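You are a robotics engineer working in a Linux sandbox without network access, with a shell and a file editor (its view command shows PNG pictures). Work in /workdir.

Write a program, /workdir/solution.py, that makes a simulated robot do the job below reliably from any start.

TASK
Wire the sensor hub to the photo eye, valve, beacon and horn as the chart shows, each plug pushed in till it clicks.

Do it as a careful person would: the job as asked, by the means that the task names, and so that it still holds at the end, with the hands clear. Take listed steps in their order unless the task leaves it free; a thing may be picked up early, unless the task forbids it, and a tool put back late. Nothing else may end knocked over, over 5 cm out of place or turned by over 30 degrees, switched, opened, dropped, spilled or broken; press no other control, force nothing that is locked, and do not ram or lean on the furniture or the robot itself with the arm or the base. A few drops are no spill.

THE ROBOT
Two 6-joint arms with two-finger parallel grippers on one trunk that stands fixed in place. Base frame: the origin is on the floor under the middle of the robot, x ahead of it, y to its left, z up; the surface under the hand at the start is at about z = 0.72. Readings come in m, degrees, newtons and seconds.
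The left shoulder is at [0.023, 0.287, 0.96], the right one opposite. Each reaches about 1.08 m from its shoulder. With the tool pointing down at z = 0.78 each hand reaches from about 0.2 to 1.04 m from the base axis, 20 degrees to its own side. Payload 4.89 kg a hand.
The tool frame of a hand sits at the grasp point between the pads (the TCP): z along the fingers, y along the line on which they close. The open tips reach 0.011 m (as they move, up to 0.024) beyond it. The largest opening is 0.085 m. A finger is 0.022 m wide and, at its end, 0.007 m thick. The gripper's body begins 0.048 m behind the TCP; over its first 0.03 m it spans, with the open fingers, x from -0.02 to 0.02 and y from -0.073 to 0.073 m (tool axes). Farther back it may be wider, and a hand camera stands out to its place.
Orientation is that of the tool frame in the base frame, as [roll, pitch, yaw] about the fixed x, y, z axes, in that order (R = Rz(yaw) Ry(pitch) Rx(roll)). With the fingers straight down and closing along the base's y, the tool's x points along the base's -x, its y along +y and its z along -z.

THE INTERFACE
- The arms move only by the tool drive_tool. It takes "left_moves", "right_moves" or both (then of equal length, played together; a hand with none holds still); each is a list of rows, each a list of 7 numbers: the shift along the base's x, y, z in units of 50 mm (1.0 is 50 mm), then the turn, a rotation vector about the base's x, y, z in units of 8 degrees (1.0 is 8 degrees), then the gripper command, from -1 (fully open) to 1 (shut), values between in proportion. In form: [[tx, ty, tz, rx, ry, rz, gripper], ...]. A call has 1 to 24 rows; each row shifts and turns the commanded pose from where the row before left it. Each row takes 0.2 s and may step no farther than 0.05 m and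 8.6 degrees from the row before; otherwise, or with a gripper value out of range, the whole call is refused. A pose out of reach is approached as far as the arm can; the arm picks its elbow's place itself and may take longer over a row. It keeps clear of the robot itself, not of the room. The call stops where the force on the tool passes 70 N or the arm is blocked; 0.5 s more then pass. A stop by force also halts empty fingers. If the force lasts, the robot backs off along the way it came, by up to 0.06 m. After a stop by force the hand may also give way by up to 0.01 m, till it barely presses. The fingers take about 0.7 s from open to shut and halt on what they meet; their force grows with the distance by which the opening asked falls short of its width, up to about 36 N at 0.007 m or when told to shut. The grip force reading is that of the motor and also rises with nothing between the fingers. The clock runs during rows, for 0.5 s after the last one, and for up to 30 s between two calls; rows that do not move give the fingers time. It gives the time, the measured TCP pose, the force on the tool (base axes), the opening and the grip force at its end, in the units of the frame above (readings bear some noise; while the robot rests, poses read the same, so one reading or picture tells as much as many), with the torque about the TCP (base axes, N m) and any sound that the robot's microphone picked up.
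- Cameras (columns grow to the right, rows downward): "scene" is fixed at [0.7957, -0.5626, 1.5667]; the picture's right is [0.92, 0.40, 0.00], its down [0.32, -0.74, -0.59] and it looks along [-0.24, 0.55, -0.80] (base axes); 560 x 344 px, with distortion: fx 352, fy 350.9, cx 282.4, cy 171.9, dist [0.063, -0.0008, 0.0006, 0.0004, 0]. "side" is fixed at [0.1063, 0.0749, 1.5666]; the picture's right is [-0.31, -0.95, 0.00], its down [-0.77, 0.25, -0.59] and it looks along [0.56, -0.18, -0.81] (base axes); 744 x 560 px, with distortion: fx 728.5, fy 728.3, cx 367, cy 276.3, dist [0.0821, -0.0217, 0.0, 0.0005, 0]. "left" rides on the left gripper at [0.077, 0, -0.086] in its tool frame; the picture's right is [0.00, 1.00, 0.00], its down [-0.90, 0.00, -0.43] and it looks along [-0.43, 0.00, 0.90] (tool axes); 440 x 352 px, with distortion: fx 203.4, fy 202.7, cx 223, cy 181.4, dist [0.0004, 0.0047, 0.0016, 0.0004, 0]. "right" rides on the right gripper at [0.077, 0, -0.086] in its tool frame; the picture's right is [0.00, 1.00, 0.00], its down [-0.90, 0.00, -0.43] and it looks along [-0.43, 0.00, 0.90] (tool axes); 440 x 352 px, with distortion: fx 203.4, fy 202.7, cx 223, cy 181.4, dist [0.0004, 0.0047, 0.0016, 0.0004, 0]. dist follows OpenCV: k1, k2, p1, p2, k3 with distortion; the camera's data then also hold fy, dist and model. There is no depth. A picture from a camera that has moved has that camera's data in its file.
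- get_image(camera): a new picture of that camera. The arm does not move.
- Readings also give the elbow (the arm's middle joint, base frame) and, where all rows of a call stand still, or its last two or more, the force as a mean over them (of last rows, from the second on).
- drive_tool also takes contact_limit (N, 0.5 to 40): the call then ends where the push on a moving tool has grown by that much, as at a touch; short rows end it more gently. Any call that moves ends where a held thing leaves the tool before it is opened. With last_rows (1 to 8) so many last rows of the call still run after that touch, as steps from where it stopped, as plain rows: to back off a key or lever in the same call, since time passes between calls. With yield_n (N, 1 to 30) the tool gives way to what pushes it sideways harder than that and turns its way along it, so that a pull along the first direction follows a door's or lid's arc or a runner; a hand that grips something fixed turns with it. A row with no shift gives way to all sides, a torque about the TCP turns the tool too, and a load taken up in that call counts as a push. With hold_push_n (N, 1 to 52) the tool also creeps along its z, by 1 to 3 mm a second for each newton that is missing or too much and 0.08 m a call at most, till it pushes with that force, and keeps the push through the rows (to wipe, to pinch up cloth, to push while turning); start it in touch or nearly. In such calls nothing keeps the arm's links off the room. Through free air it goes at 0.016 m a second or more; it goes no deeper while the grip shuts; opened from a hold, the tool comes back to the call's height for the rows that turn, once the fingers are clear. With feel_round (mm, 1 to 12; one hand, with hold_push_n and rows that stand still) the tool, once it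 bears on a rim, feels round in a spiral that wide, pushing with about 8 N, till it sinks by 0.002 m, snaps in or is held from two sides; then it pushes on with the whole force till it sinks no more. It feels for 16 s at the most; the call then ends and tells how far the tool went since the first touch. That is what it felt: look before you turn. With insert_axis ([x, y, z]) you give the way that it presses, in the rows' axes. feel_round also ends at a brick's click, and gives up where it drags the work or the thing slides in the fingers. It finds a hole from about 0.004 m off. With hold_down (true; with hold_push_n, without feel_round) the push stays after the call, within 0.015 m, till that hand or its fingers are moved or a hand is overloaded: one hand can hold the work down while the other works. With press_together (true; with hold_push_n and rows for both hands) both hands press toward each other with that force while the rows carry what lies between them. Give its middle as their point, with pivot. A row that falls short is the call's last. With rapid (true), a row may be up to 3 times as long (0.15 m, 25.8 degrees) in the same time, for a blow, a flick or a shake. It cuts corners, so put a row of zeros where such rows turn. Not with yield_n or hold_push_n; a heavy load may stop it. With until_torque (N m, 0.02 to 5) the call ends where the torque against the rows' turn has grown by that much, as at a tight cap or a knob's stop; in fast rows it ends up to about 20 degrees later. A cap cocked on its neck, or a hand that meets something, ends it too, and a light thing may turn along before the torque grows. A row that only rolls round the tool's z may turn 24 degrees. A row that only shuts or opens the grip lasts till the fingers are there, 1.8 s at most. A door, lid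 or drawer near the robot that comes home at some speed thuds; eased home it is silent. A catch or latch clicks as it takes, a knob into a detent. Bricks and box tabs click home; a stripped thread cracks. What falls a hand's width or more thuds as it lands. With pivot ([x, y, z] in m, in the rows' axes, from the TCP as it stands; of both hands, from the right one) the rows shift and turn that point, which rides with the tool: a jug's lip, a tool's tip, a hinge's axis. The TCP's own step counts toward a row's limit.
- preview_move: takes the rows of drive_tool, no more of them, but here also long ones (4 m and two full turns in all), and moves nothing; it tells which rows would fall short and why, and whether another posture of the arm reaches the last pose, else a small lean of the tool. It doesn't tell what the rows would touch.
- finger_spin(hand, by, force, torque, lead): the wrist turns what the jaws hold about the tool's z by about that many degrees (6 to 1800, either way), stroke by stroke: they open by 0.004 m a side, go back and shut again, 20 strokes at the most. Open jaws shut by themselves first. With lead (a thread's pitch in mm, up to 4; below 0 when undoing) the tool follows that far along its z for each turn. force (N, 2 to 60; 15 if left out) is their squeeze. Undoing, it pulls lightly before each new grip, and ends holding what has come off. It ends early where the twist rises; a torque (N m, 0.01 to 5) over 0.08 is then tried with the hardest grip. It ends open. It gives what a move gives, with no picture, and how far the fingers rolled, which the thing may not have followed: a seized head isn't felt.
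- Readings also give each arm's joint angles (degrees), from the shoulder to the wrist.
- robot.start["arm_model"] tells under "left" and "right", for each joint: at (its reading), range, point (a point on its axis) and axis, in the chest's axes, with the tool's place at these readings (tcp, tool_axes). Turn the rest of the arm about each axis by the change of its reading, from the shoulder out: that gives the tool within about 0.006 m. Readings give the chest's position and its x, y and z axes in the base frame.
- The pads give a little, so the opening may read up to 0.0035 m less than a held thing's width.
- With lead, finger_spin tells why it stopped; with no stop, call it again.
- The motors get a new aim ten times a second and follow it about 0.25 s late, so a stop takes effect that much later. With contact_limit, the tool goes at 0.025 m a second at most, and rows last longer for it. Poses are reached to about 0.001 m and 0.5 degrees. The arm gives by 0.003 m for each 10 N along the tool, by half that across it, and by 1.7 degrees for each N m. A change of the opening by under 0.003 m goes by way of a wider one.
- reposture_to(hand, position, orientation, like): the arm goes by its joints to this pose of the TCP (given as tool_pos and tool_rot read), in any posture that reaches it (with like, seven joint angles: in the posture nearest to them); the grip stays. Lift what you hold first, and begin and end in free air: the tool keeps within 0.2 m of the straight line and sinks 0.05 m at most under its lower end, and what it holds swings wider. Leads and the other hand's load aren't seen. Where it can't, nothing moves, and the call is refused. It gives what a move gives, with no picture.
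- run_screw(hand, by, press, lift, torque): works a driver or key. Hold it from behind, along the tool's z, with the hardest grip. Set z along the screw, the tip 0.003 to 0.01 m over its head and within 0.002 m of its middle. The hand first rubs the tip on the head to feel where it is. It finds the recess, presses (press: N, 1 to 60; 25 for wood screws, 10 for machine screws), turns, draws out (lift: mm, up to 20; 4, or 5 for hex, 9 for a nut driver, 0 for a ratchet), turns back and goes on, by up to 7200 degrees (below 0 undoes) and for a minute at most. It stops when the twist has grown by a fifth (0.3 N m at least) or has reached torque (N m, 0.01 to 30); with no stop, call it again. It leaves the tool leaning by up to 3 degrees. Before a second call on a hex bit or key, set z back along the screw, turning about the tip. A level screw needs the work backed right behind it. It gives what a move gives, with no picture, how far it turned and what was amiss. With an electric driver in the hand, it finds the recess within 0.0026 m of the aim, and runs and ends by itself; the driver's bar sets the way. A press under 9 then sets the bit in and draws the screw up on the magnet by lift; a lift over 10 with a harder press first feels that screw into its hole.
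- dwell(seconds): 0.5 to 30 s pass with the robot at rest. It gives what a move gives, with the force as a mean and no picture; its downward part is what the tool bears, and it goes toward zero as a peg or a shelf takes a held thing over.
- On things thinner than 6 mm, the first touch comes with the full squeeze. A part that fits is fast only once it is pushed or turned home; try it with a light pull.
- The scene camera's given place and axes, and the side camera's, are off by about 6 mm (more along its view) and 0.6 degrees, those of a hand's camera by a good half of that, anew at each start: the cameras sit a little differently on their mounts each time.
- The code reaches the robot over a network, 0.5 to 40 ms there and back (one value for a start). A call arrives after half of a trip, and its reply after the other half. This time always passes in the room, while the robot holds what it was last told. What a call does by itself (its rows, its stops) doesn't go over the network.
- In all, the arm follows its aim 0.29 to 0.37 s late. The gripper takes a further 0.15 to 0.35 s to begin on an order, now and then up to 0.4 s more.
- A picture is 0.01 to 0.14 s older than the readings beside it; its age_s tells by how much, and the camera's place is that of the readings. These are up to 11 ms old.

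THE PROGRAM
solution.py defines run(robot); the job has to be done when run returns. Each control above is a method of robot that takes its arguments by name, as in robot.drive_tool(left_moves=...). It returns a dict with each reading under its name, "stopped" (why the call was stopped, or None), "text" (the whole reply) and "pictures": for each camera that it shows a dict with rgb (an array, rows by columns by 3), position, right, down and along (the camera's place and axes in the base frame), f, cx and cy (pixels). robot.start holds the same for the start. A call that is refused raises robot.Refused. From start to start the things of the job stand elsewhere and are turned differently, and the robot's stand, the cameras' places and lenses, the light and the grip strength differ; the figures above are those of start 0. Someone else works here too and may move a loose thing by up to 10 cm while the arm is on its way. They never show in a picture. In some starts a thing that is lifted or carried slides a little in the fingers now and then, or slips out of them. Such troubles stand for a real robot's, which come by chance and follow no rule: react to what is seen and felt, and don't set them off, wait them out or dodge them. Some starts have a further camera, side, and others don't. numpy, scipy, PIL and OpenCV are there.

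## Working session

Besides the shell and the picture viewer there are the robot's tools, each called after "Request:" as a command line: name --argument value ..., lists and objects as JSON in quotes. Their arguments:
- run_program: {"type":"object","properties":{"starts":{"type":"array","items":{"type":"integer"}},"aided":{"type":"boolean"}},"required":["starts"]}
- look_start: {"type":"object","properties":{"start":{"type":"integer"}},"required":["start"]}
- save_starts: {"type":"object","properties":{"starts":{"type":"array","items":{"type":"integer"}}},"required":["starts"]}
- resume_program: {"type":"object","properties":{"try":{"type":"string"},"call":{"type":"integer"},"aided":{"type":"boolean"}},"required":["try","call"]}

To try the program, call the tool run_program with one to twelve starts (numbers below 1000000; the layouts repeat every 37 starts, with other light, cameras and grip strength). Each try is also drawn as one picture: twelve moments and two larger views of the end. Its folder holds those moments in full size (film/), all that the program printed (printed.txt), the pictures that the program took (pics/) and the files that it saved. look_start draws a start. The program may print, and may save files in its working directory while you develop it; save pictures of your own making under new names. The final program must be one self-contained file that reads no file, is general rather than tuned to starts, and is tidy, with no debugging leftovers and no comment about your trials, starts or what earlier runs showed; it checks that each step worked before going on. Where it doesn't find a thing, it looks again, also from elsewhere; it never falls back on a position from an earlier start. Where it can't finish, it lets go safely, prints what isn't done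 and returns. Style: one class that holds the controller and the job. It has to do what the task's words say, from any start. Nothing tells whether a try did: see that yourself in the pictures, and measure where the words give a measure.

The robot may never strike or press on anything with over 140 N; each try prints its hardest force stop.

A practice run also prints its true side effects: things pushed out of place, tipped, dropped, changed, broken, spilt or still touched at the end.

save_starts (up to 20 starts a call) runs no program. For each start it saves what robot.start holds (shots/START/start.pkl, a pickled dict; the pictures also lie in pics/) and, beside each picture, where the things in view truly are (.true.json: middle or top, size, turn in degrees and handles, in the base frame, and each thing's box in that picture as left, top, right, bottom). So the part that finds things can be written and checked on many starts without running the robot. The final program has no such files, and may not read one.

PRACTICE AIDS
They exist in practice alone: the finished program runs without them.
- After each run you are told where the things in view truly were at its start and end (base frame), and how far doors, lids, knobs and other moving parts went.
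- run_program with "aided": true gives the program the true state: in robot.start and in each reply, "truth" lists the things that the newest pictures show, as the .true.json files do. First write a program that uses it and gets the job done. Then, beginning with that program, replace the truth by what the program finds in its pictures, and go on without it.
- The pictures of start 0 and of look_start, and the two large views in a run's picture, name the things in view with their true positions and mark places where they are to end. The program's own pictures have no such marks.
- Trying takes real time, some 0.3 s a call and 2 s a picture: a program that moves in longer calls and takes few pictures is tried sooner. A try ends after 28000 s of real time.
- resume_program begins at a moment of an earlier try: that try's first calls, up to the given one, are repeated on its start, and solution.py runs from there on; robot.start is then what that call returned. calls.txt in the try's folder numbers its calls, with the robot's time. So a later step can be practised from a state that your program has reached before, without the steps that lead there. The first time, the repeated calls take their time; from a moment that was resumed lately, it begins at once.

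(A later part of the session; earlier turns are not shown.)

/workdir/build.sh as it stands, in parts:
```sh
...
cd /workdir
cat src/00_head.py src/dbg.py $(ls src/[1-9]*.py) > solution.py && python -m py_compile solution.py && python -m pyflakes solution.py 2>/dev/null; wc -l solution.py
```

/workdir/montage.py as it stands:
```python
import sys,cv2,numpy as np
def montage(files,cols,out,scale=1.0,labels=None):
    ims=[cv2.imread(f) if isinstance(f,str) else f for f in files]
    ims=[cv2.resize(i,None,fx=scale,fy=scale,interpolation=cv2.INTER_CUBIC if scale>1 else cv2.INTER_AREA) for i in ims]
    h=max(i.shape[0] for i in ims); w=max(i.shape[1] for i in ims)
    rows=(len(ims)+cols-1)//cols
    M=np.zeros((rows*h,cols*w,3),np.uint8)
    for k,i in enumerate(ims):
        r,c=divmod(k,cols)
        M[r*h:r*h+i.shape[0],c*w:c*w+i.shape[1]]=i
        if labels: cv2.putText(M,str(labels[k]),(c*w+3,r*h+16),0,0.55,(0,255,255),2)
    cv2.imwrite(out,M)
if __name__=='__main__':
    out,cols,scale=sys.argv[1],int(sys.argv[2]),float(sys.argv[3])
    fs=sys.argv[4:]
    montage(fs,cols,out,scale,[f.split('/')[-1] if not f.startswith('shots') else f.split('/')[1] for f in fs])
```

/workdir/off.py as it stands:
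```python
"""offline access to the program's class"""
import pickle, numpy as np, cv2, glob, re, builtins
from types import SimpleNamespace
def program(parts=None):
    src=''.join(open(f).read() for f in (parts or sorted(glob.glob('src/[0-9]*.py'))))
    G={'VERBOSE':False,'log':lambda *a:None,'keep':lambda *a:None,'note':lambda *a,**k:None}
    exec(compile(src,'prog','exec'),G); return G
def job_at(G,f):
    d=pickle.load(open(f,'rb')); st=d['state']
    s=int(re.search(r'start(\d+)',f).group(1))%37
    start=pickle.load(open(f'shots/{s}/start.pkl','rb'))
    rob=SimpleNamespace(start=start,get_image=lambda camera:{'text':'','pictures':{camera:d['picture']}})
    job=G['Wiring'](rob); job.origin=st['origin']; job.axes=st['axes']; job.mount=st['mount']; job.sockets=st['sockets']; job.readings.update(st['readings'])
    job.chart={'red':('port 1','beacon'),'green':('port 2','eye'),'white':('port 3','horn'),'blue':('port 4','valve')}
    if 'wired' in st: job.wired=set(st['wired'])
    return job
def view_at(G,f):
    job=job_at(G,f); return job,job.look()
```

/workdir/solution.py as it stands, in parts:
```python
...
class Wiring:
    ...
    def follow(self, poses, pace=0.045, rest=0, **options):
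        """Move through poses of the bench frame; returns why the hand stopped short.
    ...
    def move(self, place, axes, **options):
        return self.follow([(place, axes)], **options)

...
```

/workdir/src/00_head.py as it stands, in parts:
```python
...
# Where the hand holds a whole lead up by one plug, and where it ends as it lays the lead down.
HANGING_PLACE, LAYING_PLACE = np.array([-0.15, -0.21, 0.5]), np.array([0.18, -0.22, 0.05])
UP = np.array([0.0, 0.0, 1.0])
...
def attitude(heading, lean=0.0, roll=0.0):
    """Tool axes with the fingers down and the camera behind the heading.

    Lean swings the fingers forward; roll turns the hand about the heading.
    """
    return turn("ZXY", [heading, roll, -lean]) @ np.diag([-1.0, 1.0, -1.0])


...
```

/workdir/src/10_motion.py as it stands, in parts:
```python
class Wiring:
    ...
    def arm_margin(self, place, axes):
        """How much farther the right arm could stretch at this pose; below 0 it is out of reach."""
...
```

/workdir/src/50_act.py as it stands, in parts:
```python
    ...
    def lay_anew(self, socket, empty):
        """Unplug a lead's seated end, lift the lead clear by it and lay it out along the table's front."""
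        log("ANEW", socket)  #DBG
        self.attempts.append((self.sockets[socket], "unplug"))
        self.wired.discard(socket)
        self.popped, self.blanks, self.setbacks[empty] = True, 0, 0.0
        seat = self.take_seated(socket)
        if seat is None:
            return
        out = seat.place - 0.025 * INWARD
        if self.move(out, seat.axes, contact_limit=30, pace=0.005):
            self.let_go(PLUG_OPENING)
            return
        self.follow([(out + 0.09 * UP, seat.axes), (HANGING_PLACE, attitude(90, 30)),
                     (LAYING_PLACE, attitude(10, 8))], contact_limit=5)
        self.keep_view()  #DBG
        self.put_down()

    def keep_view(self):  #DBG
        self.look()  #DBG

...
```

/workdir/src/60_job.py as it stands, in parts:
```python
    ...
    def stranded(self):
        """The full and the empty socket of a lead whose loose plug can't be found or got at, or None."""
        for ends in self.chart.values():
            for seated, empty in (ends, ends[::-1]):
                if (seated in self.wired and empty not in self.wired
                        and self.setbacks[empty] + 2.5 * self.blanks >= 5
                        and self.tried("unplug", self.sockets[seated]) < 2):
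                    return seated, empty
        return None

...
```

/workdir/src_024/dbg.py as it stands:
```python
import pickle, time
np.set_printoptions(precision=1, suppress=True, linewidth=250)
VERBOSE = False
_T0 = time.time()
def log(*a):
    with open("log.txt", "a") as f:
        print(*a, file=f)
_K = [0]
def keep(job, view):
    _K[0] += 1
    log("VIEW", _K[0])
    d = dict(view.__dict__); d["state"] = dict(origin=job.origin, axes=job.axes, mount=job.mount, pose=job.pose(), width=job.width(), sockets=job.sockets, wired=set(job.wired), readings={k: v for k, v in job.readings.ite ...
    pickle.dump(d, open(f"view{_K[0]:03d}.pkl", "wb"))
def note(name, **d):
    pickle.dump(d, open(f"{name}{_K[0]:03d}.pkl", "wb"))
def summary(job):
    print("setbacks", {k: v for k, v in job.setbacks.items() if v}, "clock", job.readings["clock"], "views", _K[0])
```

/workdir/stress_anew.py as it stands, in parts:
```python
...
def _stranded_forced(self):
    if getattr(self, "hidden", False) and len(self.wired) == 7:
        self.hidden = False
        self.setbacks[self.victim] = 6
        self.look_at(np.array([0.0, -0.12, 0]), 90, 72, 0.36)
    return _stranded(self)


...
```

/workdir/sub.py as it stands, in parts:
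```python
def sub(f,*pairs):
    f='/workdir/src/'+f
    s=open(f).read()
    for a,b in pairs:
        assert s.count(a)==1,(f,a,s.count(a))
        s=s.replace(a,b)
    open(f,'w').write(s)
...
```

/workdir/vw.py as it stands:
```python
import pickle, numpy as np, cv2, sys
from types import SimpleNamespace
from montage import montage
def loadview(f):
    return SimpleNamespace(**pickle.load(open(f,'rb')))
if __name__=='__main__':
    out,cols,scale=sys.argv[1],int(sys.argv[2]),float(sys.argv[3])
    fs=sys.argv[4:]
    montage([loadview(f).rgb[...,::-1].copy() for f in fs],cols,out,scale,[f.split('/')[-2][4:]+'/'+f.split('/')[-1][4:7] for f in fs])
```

Request:
run_program --starts '[925,930,933,948,951,958]'

```text
start 925: the program crashed; ended at 256 s after 115 calls; force stops 0; side effects: none; picture: runs/026_start925/film.png
truly, at the start (base frame, m): lead with red plugs middle [0.688, -0.087, 0.724]; red plug middle [0.503, 0.033, 0.727], turned -133.0 degrees; red plug middle [0.877, -0.202, 0.727], turned -130.0 degrees; lead with green plugs middle [0.662, -0.129, 0.725]; green plug middle [0.812, -0.263, 0.727], turned -149.0 degrees; green plug middle [0.49, -0.167, 0.727], turned -49.0 degrees; lead with white plugs middle [0.637, 0.034, 0.724]; white plug middle [0.483, 0.194, 0.727], turned 53.0 degrees; white plug middle [0.753, -0.157, 0.728], turned 13.0 degrees; lead with blue plugs middle [0.567, -0.125, 0.723]; blue plug middle [0.702, -0.304, 0.727], turned 55.0 degrees; blue plug middle [0.429, 0.053, 0.727], turned 25.0 degrees; wiring chart middle [0.819, 0.184, 0.853], turned -44.0 degrees; clamp plate middle [0.877, -0.452, 0.726], turned -45.0 degrees
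truly, at the end (base frame, m): lead with red plugs middle [0.663, -0.13, 0.73]; red plug middle [0.661, 0.043, 0.75], turned 136.0 degrees; red plug middle [0.817, -0.272, 0.727], turned -124.0 degrees; lead with green plugs middle [0.693, -0.19, 0.726]; green plug middle [0.852, -0.345, 0.727], turned -130.0 degrees; green plug middle [0.515, -0.065, 0.73], turned -147.0 degrees; lead with white plugs middle [0.732, -0.123, 0.731]; white plug middle [0.72, -0.016, 0.75], turned -45.0 degrees; white plug middle [0.778, -0.288, 0.732], turned 167.0 degrees; lead with blue plugs middle [0.566, -0.125, 0.723]; blue plug middle [0.701, -0.304, 0.727], turned -164.0 degrees; blue plug middle [0.429, 0.054, 0.727], turned -131.0 degrees; clamp plate middle [0.877, -0.452, 0.726], turned -45.0 degrees; new nozzle middle [1.064, -0.505, 0.75], turned -45.0 degrees; worn nozzle middle [1.135, -0.435, 0.75], turned -45.0 degrees; applicator leaflet middle [1.226, -0.259, 0.853], turned -45.0 degrees
Traceback (most recent call last):
  File "solution.py", line 1674, in run
    Wiring(robot).work()
    ~~~~~~~~~~~~~~~~~~^^
  File "solution.py", line 1662, in work
    self.wire()
    ~~~~~~~~~^^
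  File "solution.py", line 1652, in wire
    self.advance()
    ~~~~~~~~~~~~^^
  File "solution.py", line 1625, in advance
    self.attend(self.tasks_for(loose), views)
    ~~~~~~~~~~~^^^^^^^^^^^^^^^^^^^^^^^^^^^^^^
  File "solution.py", line 1587, in attend
    self.attend(sorted(tasks, key=lambda other: other is not upper), views)
    ~~~~~~~~~~~^^^^^^^^^^^^^^^^^^^^^^^^^^^^^^^^^^^^^^^^^^^^^^^^^^^^^^^^^^^^
  File "solution.py", line 1578, in attend
    log("TASK", task.plug.colour, task.socket, "aside" * task.aside, task.plug.centre * 1000)  #DBG
                                               ~~~~~~~~^~~~~~~~~~~~
TypeError: can't multiply sequence by non-int of type 'numpy.bool'

start 930: the program crashed; ended at 176 s after 93 calls; force stops 0; side effects: none; picture: runs/026_start930/film.png
truly, at the start (base frame, m): lead with red plugs middle [0.718, 0.081, 0.723]; red plug middle [0.556, 0.236, 0.727], turned -123.0 degrees; red plug middle [0.881, -0.075, 0.727], turned -137.0 degrees; lead with green plugs middle [0.739, -0.081, 0.724]; green plug middle [0.917, -0.216, 0.727], turned 55.0 degrees; green plug middle [0.556, 0.048, 0.728], turned 71.0 degrees; lead with white plugs middle [0.774, -0.006, 0.723]; white plug middle [0.607, 0.144, 0.727], turned 43.0 degrees; white plug middle [0.94, -0.158, 0.727], turned -170.0 degrees; lead with blue plugs middle [0.645, -0.046, 0.723]; blue plug middle [0.775, -0.229, 0.727], turned 36.0 degrees; blue plug middle [0.515, 0.138, 0.727], turned 35.0 degrees; wiring chart middle [0.955, 0.181, 0.853], turned -47.0 degrees
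truly, at the end (base frame, m): lead with red plugs middle [0.712, -0.033, 0.731]; red plug middle [0.732, 0.114, 0.75], turned -51.0 degrees; red plug middle [0.875, -0.049, 0.727], turned 113.0 degrees; lead with green plugs middle [0.718, -0.1, 0.724]; green plug middle [0.913, -0.213, 0.727], turned -118.0 degrees; green plug middle [0.535, 0.03, 0.727], turned -132.0 degrees; lead with white plugs middle [0.774, -0.006, 0.723]; white plug middle [0.609, 0.146, 0.727], turned -14.0 degrees; white plug middle [0.94, -0.158, 0.727], turned -141.0 degrees; lead with blue plugs middle [0.643, -0.047, 0.723]; blue plug middle [0.774, -0.23, 0.727], turned -174.0 degrees; blue plug middle [0.514, 0.137, 0.727], turned -93.0 degrees; wiring chart middle [0.955, 0.181, 0.853], turned -47.0 degrees
Traceback (most recent call last):
  File "solution.py", line 1674, in run
    Wiring(robot).work()
    ~~~~~~~~~~~~~~~~~~^^
  File "solution.py", line 1662, in work
    self.wire()
    ~~~~~~~~~^^
  File "solution.py", line 1652, in wire
    self.advance()
    ~~~~~~~~~~~~^^
  File "solution.py", line 1625, in advance
    self.attend(self.tasks_for(loose), views)
    ~~~~~~~~~~~^^^^^^^^^^^^^^^^^^^^^^^^^^^^^^
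  File "solution.py", line 1578, in attend
    log("TASK", task.plug.colour, task.socket, "aside" * task.aside, task.plug.centre * 1000)  #DBG
                                               ~~~~~~~~^~~~~~~~~~~~
TypeError: can't multiply sequence by non-int of type 'numpy.bool'

start 933: the program ran to its end; ended at 879 s after 432 calls; force stops 0; side effects: none; picture: runs/026_start933/film.png
truly, at the start (base frame, m): lead with red plugs middle [0.775, -0.118, 0.723]; red plug middle [0.576, -0.016, 0.727], turned -120.0 degrees; red plug middle [0.971, -0.226, 0.727], turned -120.0 degrees; lead with green plugs middle [0.783, -0.16, 0.725]; green plug middle [0.882, -0.362, 0.727], turned -156.0 degrees; green plug middle [0.675, 0.037, 0.727], turned -154.0 degrees; lead with white plugs middle [0.698, -0.012, 0.724]; white plug middle [0.523, 0.123, 0.727], turned 30.0 degrees; white plug middle [0.84, -0.178, 0.728], turned -32.0 degrees; lead with blue plugs middle [0.578, -0.057, 0.723]; blue plug middle [0.74, -0.213, 0.727], turned 47.0 degrees; blue plug middle [0.414, 0.098, 0.727], turned 46.0 degrees
truly, at the end (base frame, m): lead with red plugs middle [0.658, -0.077, 0.734]; red plug middle [0.661, 0.043, 0.75], turned 134.0 degrees; red plug middle [0.817, -0.115, 0.751], turned 121.0 degrees; lead with green plugs middle [0.565, 0.003, 0.739]; green plug middle [0.691, 0.013, 0.75], turned -45.0 degrees; green plug middle [0.529, 0.175, 0.75], turned 136.0 degrees; lead with white plugs middle [0.729, -0.162, 0.74]; white plug middle [0.72, -0.019, 0.749], turned -42.0 degrees; white plug middle [0.882, -0.179, 0.749], turned 133.0 degrees; lead with blue plugs middle [0.601, -0.046, 0.735]; blue plug middle [0.75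, -0.046, 0.75], turned -45.0 degrees; blue plug middle [0.592, 0.111, 0.75], turned -69.0 degrees
All eight plugs clicked home.
setbacks {'eye': 0.00018717075, 'beacon': 0.3, 'horn': 6.560999999999999e-05} clock 879.0 views 110

start 948: the program crashed; ended at 524 s after 267 calls; force stops 0; side effects: none; picture: runs/026_start948/film.png
truly, at the start (base frame, m): lead with red plugs middle [0.627, 0.121, 0.723]; red plug middle [0.402, 0.113, 0.727], turned -76.0 degrees; red plug middle [0.851, 0.128, 0.727], turned -92.0 degrees; lead with green plugs middle [0.697, 0.035, 0.723]; green plug middle [0.918, 0.073, 0.727], turned 102.0 degrees; green plug middle [0.473, 0.027, 0.727], turned 83.0 degrees; lead with white plugs middle [0.572, 0.065, 0.723]; white plug middle [0.348, 0.053, 0.727], turned 87.0 degrees; white plug middle [0.797, 0.075, 0.727], turned -106.0 degrees; lead with blue plugs middle [0.575, -0.012, 0.723]; blue plug middle [0.799, 0.001, 0.727], turned 94.0 degrees; blue plug middle [0.351, -0.027, 0.727], turned 94.0 degrees; wiring chart middle [0.636, 0.437, 0.853], turned -4.0 degrees
truly, at the end (base frame, m): lead with red plugs middle [0.691, 0.04, 0.734]; red plug middle [0.587, 0.148, 0.75], turned -177.0 degrees; red plug middle [0.81, 0.148, 0.75], turned 0.0 degrees; lead with green plugs middle [0.545, 0.015, 0.729]; green plug middle [0.76, -0.03, 0.727], turned -96.0 degrees; green plug middle [0.4, 0.148, 0.75], turned -176.0 degrees; lead with white plugs middle [0.774, 0.045, 0.736]; white plug middle [0.671, 0.148, 0.75], turned -2.0 degrees; white plug middle [0.9, 0.148, 0.75], turned -179.0 degrees; lead with blue plugs middle [0.614, 0.027, 0.734]; blue plug middle [0.81, 0.069, 0.728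], turned -23.0 degrees; blue plug middle [0.49, 0.148, 0.75], turned -18.0 degrees
Traceback (most recent call last):
  File "solution.py", line 1674, in run
    Wiring(robot).work()
    ~~~~~~~~~~~~~~~~~~^^
  File "solution.py", line 1662, in work
    self.wire()
    ~~~~~~~~~^^
  File "solution.py", line 1652, in wire
    self.advance()
    ~~~~~~~~~~~~^^
  File "solution.py", line 1625, in advance
    self.attend(self.tasks_for(loose), views)
    ~~~~~~~~~~~^^^^^^^^^^^^^^^^^^^^^^^^^^^^^^
  File "solution.py", line 1578, in attend
    log("TASK", task.plug.colour, task.socket, "aside" * task.aside, task.plug.centre * 1000)  #DBG
                                               ~~~~~~~~^~~~~~~~~~~~
TypeError: can't multiply sequence by non-int of type 'numpy.bool'

start 951: the program crashed; ended at 409 s after 202 calls; force stops 0; side effects: none; picture: runs/026_start951/film.png
truly, at the start (base frame, m): lead with red plugs middle [0.719, 0.078, 0.724]; red plug middle [0.497, 0.115, 0.727], turned -107.0 degrees; red plug middle [0.94, 0.041, 0.727], turned -100.0 degrees; lead with green plugs middle [0.563, -0.038, 0.723]; green plug middle [0.787, -0.023, 0.727], turned -91.0 degrees; green plug middle [0.339, -0.038, 0.727], turned -100.0 degrees; lead with white plugs middle [0.649, 0.119, 0.723]; white plug middle [0.425, 0.102, 0.727], turned 90.0 degrees; white plug middle [0.873, 0.136, 0.727], turned -120.0 degrees; lead with blue plugs middle [0.631, -0.03, 0.725]; blue plug middle [0.851, -0.079, 0.727], turned 79.0 degrees; blue plug middle [0.411, 0.012, 0.727], turned 80.0 degrees; wiring chart middle [0.55, 0.368, 0.853], turned 7.0 degrees
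truly, at the end (base frame, m): lead with red plugs middle [0.698, 0.017, 0.731]; red plug middle [0.521, 0.074, 0.727], turned -133.0 degrees; red plug middle [0.81, 0.147, 0.751], turned 12.0 degrees; lead with green plugs middle [0.564, -0.037, 0.723]; green plug middle [0.788, -0.032, 0.727], turned 120.0 degrees; green plug middle [0.339, -0.047, 0.727], turned -68.0 degrees; lead with white plugs middle [0.786, 0.041, 0.735]; white plug middle [0.671, 0.148, 0.75], turned -1.0 degrees; white plug middle [0.9, 0.147, 0.75], turned -179.0 degrees; lead with blue plugs middle [0.631, -0.039, 0.725]; blue plug middle [0.851, -0.081, 0.727], turned -100.0 degrees; blue plug middle [0.411, 0.01, 0.727], turned -101.0 degrees; clamp plate middle [1.09, -0.05, 0.726], turned 0.0 degrees; wiring chart middle [0.55, 0.368, 0.853], turned 7.0 degrees
Traceback (most recent call last):
  File "solution.py", line 1674, in run
    Wiring(robot).work()
    ~~~~~~~~~~~~~~~~~~^^
  File "solution.py", line 1662, in work
    self.wire()
    ~~~~~~~~~^^
  File "solution.py", line 1652, in wire
    self.advance()
    ~~~~~~~~~~~~^^
  File "solution.py", line 1625, in advance
    self.attend(self.tasks_for(loose), views)
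    ~~~~~~~~~~~^^^^^^^^^^^^^^^^^^^^^^^^^^^^^^
  File "solution.py", line 1578, in attend
    log("TASK", task.plug.colour, task.socket, "aside" * task.aside, task.plug.centre * 1000)  #DBG
                                               ~~~~~~~~^~~~~~~~~~~~
TypeError: can't multiply sequence by non-int of type 'numpy.bool'

start 958: the program ran to its end; ended at 802 s after 409 calls; force stops 0; side effects: sh green lead a on the floor; sh green lead b on the floor; picture: runs/026_start958/film.png
truly, at the start (base frame, m): lead with red plugs middle [0.779, -0.027, 0.723]; red plug middle [0.624, 0.136, 0.727], turned -125.0 degrees; red plug middle [0.934, -0.19, 0.727], turned -140.0 degrees; lead with green plugs middle [0.819, 0.011, 0.725]; green plug middle [0.972, -0.153, 0.727], turned -138.0 degrees; green plug middle [0.664, 0.174, 0.727], turned -135.0 degrees; lead with white plugs middle [0.711, 0.116, 0.723]; white plug middle [0.545, 0.267, 0.727], turned 40.0 degrees; white plug middle [0.875, -0.038, 0.727], turned 60.0 degrees; lead with blue plugs middle [0.695, -0.04, 0.723]; blue plug middle [0.847, -0.205, 0.727], turned 43.0 degrees; blue plug middle [0.541, 0.124, 0.727], turned 42.0 degrees; wiring chart middle [1.018, 0.281, 0.853], turned -28.0 degrees
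truly, at the end (base frame, m): lead with red plugs middle [0.768, -0.004, 0.734]; red plug middle [0.767, 0.149, 0.75], turned -87.0 degrees; red plug middle [0.925, -0.008, 0.75], turned 135.0 degrees; lead with green plugs middle [0.781, -0.344, 0.004]; green plug middle [0.914, -0.217, 0.007], turned 180.0 degrees; green plug middle [0.609, -0.293, 0.008], turned 52.0 degrees; lead with white plugs middle [0.824, -0.047, 0.734]; white plug middle [0.826, 0.09, 0.749], turned -68.0 degrees; white plug middle [0.988, -0.072, 0.75], turned 137.0 degrees; lead with blue plugs middle [0.702, 0.062, 0.736]; blue plug middle [0.856, 0.06, 0.75], turned 137.0 degrees; blue plug middle [0.698, 0.218, 0.75], turned -46.0 degrees; wiring chart middle [1.018, 0.281, 0.853], turned -28.0 degrees
Not done: no plug in eye, port 2.
setbacks {'port 1': 0.027, 'horn': 0.00018224999999999998} clock 802.5 views 126
```

```bash
cd /workdir && sed -i 's/"aside" \* task.aside/"aside" * bool(task.aside)/' src/60_job.py && python an.py 026 2>&1 | cut -c1-330; for s in 933 958; do echo == $s; awk '/^ANEW/{p=1} p{print; n++} n>24{exit}' runs/026_start$s/log.txt | cut -c1-200; done
```

```text
== 026_start925 4 tasks
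 v15 red port 1 (-164, -136): h182; ok; lost; haul_in [ -91. -430.1 0. ] 255 eye; draw lever158->(-200,-230,h202)
 v24 red beacon (293, -19): h25; draw lever38->(260,-150,h-24)
 v28 red beacon (266, -131): h12; UNDER white
== 026_start930 3 tasks
 v15 red beacon (258, -20): h40; draw lever38->(210,-100,h13)
 v19 red beacon (208, -89): h45; DROP beacon [119.2 -41.3 85.5]; SLID[-21.0, 1.0, 0.014][-45.0, 0.0, 0.0001]; SETBACK
== 026_start933 16 tasks
 v9 green eye aside (-45, -12): h163; draw lever134->(10,-120,h203)
 v19 red beacon (302, -8): h28; draw lever97->(240,-130,h-20)
 v23 white horn (210, -97): h1; depth-0.8; nudge [-0.2 28. 0. ]; SETBACK
 v39 green eye (-16, -107): h169; draw lever48->(0,-190,h200)
 v43 red beacon (310, -141): h1; depth0.7; nudge [ 0.1 -14. -0. ]; SETBACK
 v59 red beacon (303, -152): h358; DROP beacon [119.2 -43.8 88.2]; SLID[-20.5, 1.0, 0.0146][-45.0, 0.0, 0.0002]; SETBACK; lost; lost
 v76 blue port 4 (202, -159): h3; ok; ANEW port 1; HEARD pop; HEARD thud
 v87 red port 1 (-320, -180): h122; ok; lost
 v98 red beacon (19, -152): unsure [ 18.6 -148.4 6.7] 196 0.51; draw lever78->(230,-200,h-74); shift stopped [ 181.3 -138.4 87.4] stopped in row 10 (right ; SETBACK
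 v103 red beacon (140, -146): h353; z14.2 p-25; depth7.4; ok; seated beacon [-1.8 -3.2 -0.1] 87 0.88
== 026_start948 11 tasks
 v15 red beacon (265, -14): h21; draw lever102->(240,-140,h-18)
 v25 white horn (297, -44): h28; draw lever62->(220,-100,h15)
 v35 red beacon (286, -119): h23; draw lever49->(250,-200,h-15); hold width 0.0141 [ 236.5 -134.1 33.6]; SETBACK
 v57 green port 2 (109, -176): h2; depth-0.6; nudge [ 0.4 -20. -0. ]; SETBACK
 v61 blue port 4 (186, -206): h360; DROP port 4 [ 47.9 -44.5 89.5]; SLID[-20.5, 1.0, 0.0142][-45.0, 0.0, 0.0001]; SETBACK
== 026_start951 8 tasks
 v9 white horn (220, -28): h5; draw lever109->(180,-150,h-37)
 v13 red port 1 (-141, -39): h161; depth0.1; nudge [ -4.6 -13.2 0. ]; SETBACK
 v23 red port 1 (-147, -36): h138; draw lever0->(-120,-110,h159)
 v33 white port 3 (-110, -92): h164; draw lever27->(-60,-100,h164)
 v43 red port 1 (-127, -110): h144; DROP port 1 [-47.1 -43.3 88. ]; SLID[-20.5, 1.0, 0.0141][-45.0, 0.0, 0.0]; SETBACK
== 026_start958 12 tasks
 v15 white horn (254, -13): h17; draw lever72->(250,-110,h-4)
 v31 green port 2 (142, -127): h4; z9.5 p-5; width 0.0165; SETBACK
 v41 red port 1 (-204, -126): h176; depth-3.2; nudge [ -0.9 -28. 0. ]; SETBACK
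 v45 green port 2 (122, -139): h2; depth0.6; nudge [ 0.1 -20. -0. ]; SETBACK
 v55 green port 2 (124, -166): h350; DROP port 2 [-19.3 -45. 86.5]; SLID[-19.5, 1.0, 0.014][-45.0, 0.0, 0.0002]; SETBACK; lost; lost
 v66 blue valve (-202, -194): h178; ok; lost; lost
 v77 blue port 4 (189, -205): h357; ok; ANEW eye; HEARD pop; HEARD thud, thud; lost; lost; seated horn [ 1.   0.2 -0. ] 87 0.82; lost; lost; lost; lost; lost; lost; seated horn [ 1.   0.3 -0. ] 87 0.86
== 933
ANEW port 1
drive 657.7 [-62.6 -24.7 102.6] [-0.8 -0.4 -0.1] 0.0219  
drive 659.7 [-62.6 -24.9  66.7] [ 0.2 -1.1  0.2] 0.0219  
drive 661.7 [-62.9 -21.1  48. ] [0.6 0.  0. ] 0.0219  
drive 662.9 [-62.6 -21.3  47.9] [ 0.  -1.  -0.4] 0.0162  
drive 663.9 [-62.4 -21.5  48.1] [ 3.  -0.6  0.2] 0.0144  
drive 665.7 [-62.4 -21.5  48. ] [ 2.3 -0.5 -0.6] 0.0144  
drive 667.1 [-62.4 -21.5  48. ] [ 1.1 -0.5 -0.5] 0.0144  
drive 668.9 [-62.  -46.1  47.5] [ 0.3  0.1 -0.1] 0.0144  ['heard: pop']
drive 687.1 [-133.6 -183.4  441.6] [ 1.5  1.2 -3.7] 0.0144 stopped in row 12 (right hand): the force on the tool changed by as mu 
VIEW 82
drive 690.9 [-136.1 -182.9  371.1] [-0.3 -0.4 -1.4] 0.0144 stopped in row 16 (right hand): the force on the tool changed by as mu 
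drive 692.0 [-136.2 -183.   371.4] [-0.9 -0.4 -0.1] 0.0218  ['heard: thud']
drive 693.6 [-135.8 -193.   388.7] [-0.8  0.4 -0.2] 0.0218  
drive 695.0 [-135.8 -193.   388.6] [ 0.3 -0.1 -0.1] 0.0499  
drive 698.3 [200.6  -9.7 146.5] [-1.5  0.4  0. ] 0.0219  
VIEW 83
drive 700.3 [ -1.5  -8.6 147.3] [0.8 0.1 0.7] 0.0219  
VIEW 84
drive 702.3 [-199.3   -8.   145.9] [0.7 0.6 0. ] 0.0219  
VIEW 85
seated port 2 [-0.2 -1.6 -0.1] 91 0.88
seated eye [ 0.3 -1.7 -0.1] 92 0.91
seated port 3 [-0.5 -0.  -0.1] 88 0.87
seated horn [-2.  -0.8  0. ] 84 0.89
== 958
ANEW eye
drive 620.4 [-254.   -23.1  103.7] [0.6 0.8 0.2] 0.0221  
drive 622.5 [-249.6  -24.2   68.1] [ 0.1 -0.4  0. ] 0.0221  
drive 624.5 [-250.5  -20.6   46.9] [-0.2  0.4 -0.7] 0.0221  
drive 625.5 [-250.4  -20.6   46.8] [ 1.  -0.1  0.4] 0.0161  
drive 626.9 [-250.5  -20.6   46.7] [-0.3  0.4  0.2] 0.0144  
drive 628.7 [-250.5  -20.6   46.8] [-0.1  0.1  0.6] 0.014  
drive 630.1 [-250.5  -20.6   46.8] [ 0.4 -0.4  0.6] 0.014  
drive 632.0 [-250.2  -46.2   46.7] [-0.7  0.6 -0.1] 0.014  ['heard: pop']
drive 671.5 [ 129.3 -217.6  116.7] [-0.6  0.5 -0.7] 0.014  
drive 675.6 [ 180.7 -218.7   46.8] [ 0.  -0.1 -0.7] 0.014  
VIEW 83
drive 677.0 [ 180.2 -218.8   28.9] [ 0.8 -1.   0.8] 0.014  
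drive 678.3 [ 179.8 -217.9   29. ] [-0.4  0.3  0. ] 0.0222  
drive 682.5 [ 178.1 -218.9  120.9] [ 0.5 -0.5  0.3] 0.0222  ['heard: thud, thud']
drive 683.8 [ 177.2 -219.6  120.7] [ 0.6  0.8 -0.5] 0.05  
drive 686.6 [193.5 -57.2 144.1] [0.4 0.  0.3] 0.0218  
VIEW 84
drive 688.7 [  1.1 -13.2 145.2] [0.6 0.7 0.8] 0.0218  
VIEW 85
drive 690.7 [-198.    -5.2  146.2] [ 0.1  0.3 -0.4] 0.0218  
VIEW 86
seated port 1 [ 0.  -1.2 -0.1] 92 0.88
seated beacon [ 0.4 -1.9 -0. ] 91 0.75
seated port 3 [ 0.2 -0.6 -0.1] 90 0.83
```

View /workdir/runs/026_start958/film.png

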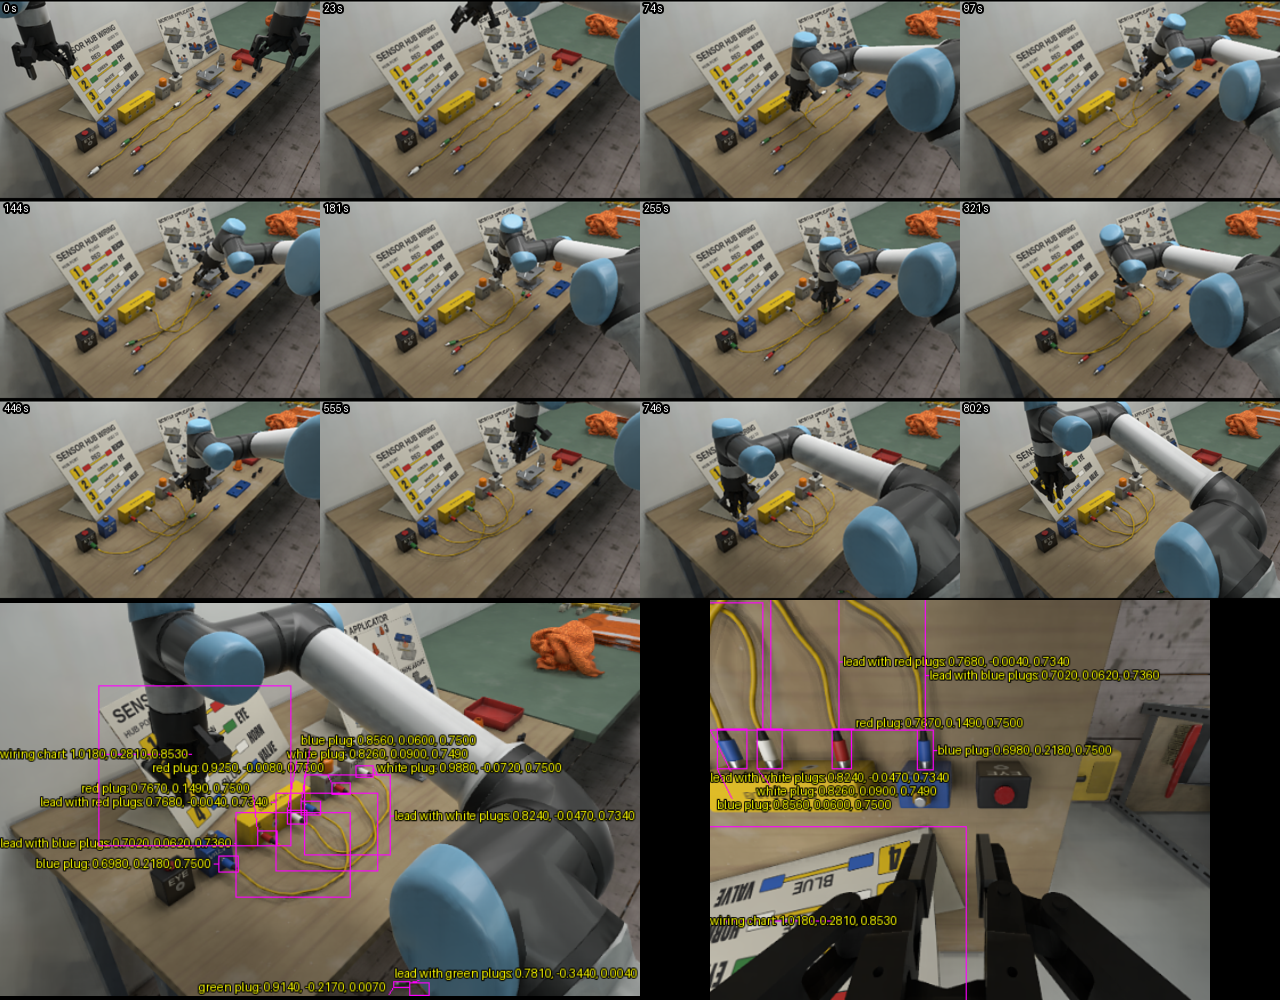

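```bash
cd /workdir && python vw.py /tmp/m.png 4 1.0 runs/026_start958/view{082,083}.pkl runs/026_start933/view{081,082,086,087,098,103}.pkl; cat > t_anew.py <<'E'
import glob,numpy as np
from off import *
G=program(); att=G['attitude']
jobs={}
for f in sorted(glob.glob('runs/02*/view009.pkl')):
    try: job=job_at(G,f)
    except Exception: continue
    jobs[tuple(np.round(job.origin[:2]/0.02))]=job
for P in ([-0.12,-0.15,0.5],[-0.15,-0.16,0.5],[-0.1,-0.16,0.48]):
  for h,l in ((10,8),(10,25),(20,30),(0,8)):
    print(P,h,l,[round(j.arm_margin(np.array(P),att(h,l))*1000) for j in jobs.values()])
E
python t_anew.py
```

```text
[-0.12, -0.15, 0.5] 10 8 [-2, 121, 38, 115, 172, -7, 78, 77, 37, 119, 116]
[-0.12, -0.15, 0.5] 10 25 [21, 189, 62, 141, 175, 7, 103, 97, 57, 187, 142]
[-0.12, -0.15, 0.5] 20 30 [50, 219, 92, 170, 198, 34, 132, 125, 85, 217, 171]
[-0.12, -0.15, 0.5] 0 8 [-8, 118, 32, 109, 166, -13, 72, 71, 31, 116, 110]
[-0.15, -0.16, 0.5] 10 8 [5, 142, 45, 122, 170, -3, 85, 82, 43, 140, 123]
[-0.15, -0.16, 0.5] 10 25 [26, 209, 67, 144, 169, 9, 107, 99, 59, 207, 145]
[-0.15, -0.16, 0.5] 20 30 [55, 238, 95, 172, 191, 35, 135, 126, 87, 237, 174]
[-0.15, -0.16, 0.5] 0 8 [-1, 138, 39, 116, 165, -9, 79, 76, 37, 136, 117]
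[-0.1, -0.16, 0.48] 10 8 [18, 129, 58, 136, 198, 15, 98, 99, 59, 128, 137]
[-0.1, -0.16, 0.48] 10 25 [43, 198, 85, 164, 203, 31, 126, 120, 80, 197, 165]
[-0.1, -0.16, 0.48] 20 30 [72, 228, 114, 193, 227, 58, 155, 149, 108, 226, 195]
[-0.1, -0.16, 0.48] 0 8 [11, 126, 52, 130, 192, 9, 93, 93, 53, 124, 131]
```

View /tmp/m.png

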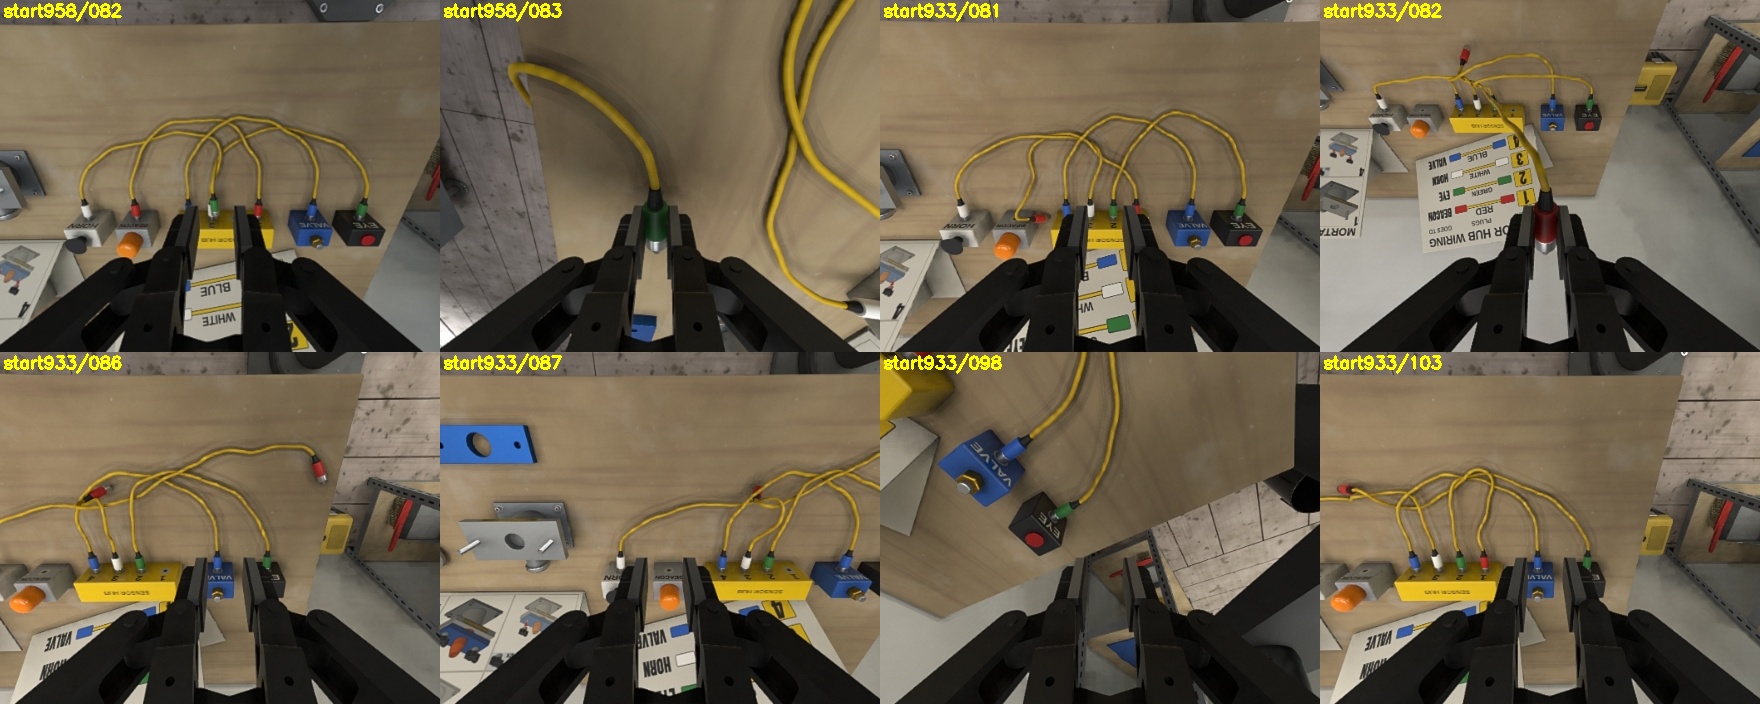

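```bash
cd /workdir && cat > /tmp/e.py <<'E'
from sub import sub
sub('50_act.py',('''        self.follow([(out + 0.09 * UP, seat.axes), (HANGING_PLACE, attitude(90, 30)),
                     (LAYING_PLACE, attitude(10, 8))], contact_limit=5)
        self.keep_view()  #DBG
''','''        self.follow([(out + 0.09 * UP, seat.axes), (HANGING_PLACE, attitude(15, 25))], contact_limit=5)
        self.keep_view()  #DBG
        self.move(LAYING_PLACE + 0.07 * UP, attitude(0, 8), contact_limit=9)
        self.move(LAYING_PLACE, attitude(0, 8), contact_limit=5)
        self.keep_view()  #DBG
'''),('lay it out along the table\'s front','lay it out along the row'))
sub('00_head.py',('np.array([-0.15, -0.21, 0.5]), np.array([0.18, -0.22, 0.05])','np.array([-0.1, -0.14, 0.49]), np.array([0.21, -0.18, 0.05])'))
sub('60_job.py',('self.setbacks[empty] + 2.5 * self.blanks >= 5','self.setbacks[empty] + 4 * self.blanks >= 8'))
sub('dbg.py',('{k: v for k, v in job.setbacks.items() if v}','{k: round(v, 1) for k, v in job.setbacks.items() if v > 0.2}'))
E
PYTHONPATH=. python /tmp/e.py && sed -i 's/self.setbacks\[self.victim\] = 6/self.setbacks[self.victim] = 9/' stress_anew.py && ./build.sh && cat stress_anew.py >> solution.py && python -m py_compile solution.py && sed -n '/def lay_anew/,/def keep_view/p' src/50_act.py
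```

```text
1676 solution.py
    def lay_anew(self, socket, empty):
        """Unplug a lead's seated end, lift the lead clear by it and lay it out along the row."""
        log("ANEW", socket)  #DBG
        self.attempts.append((self.sockets[socket], "unplug"))
        self.wired.discard(socket)
        self.popped, self.blanks, self.setbacks[empty] = True, 0, 0.0
        seat = self.take_seated(socket)
        if seat is None:
            return
        out = seat.place - 0.025 * INWARD
        if self.move(out, seat.axes, contact_limit=30, pace=0.005):
            self.let_go(PLUG_OPENING)
            return
        self.follow([(out + 0.09 * UP, seat.axes), (HANGING_PLACE, attitude(15, 25))], contact_limit=5)
        self.keep_view()  #DBG
        self.move(LAYING_PLACE + 0.07 * UP, attitude(0, 8), contact_limit=9)
        self.move(LAYING_PLACE, attitude(0, 8), contact_limit=5)
        self.keep_view()  #DBG
        self.put_down()

    def keep_view(self):  #DBG
```

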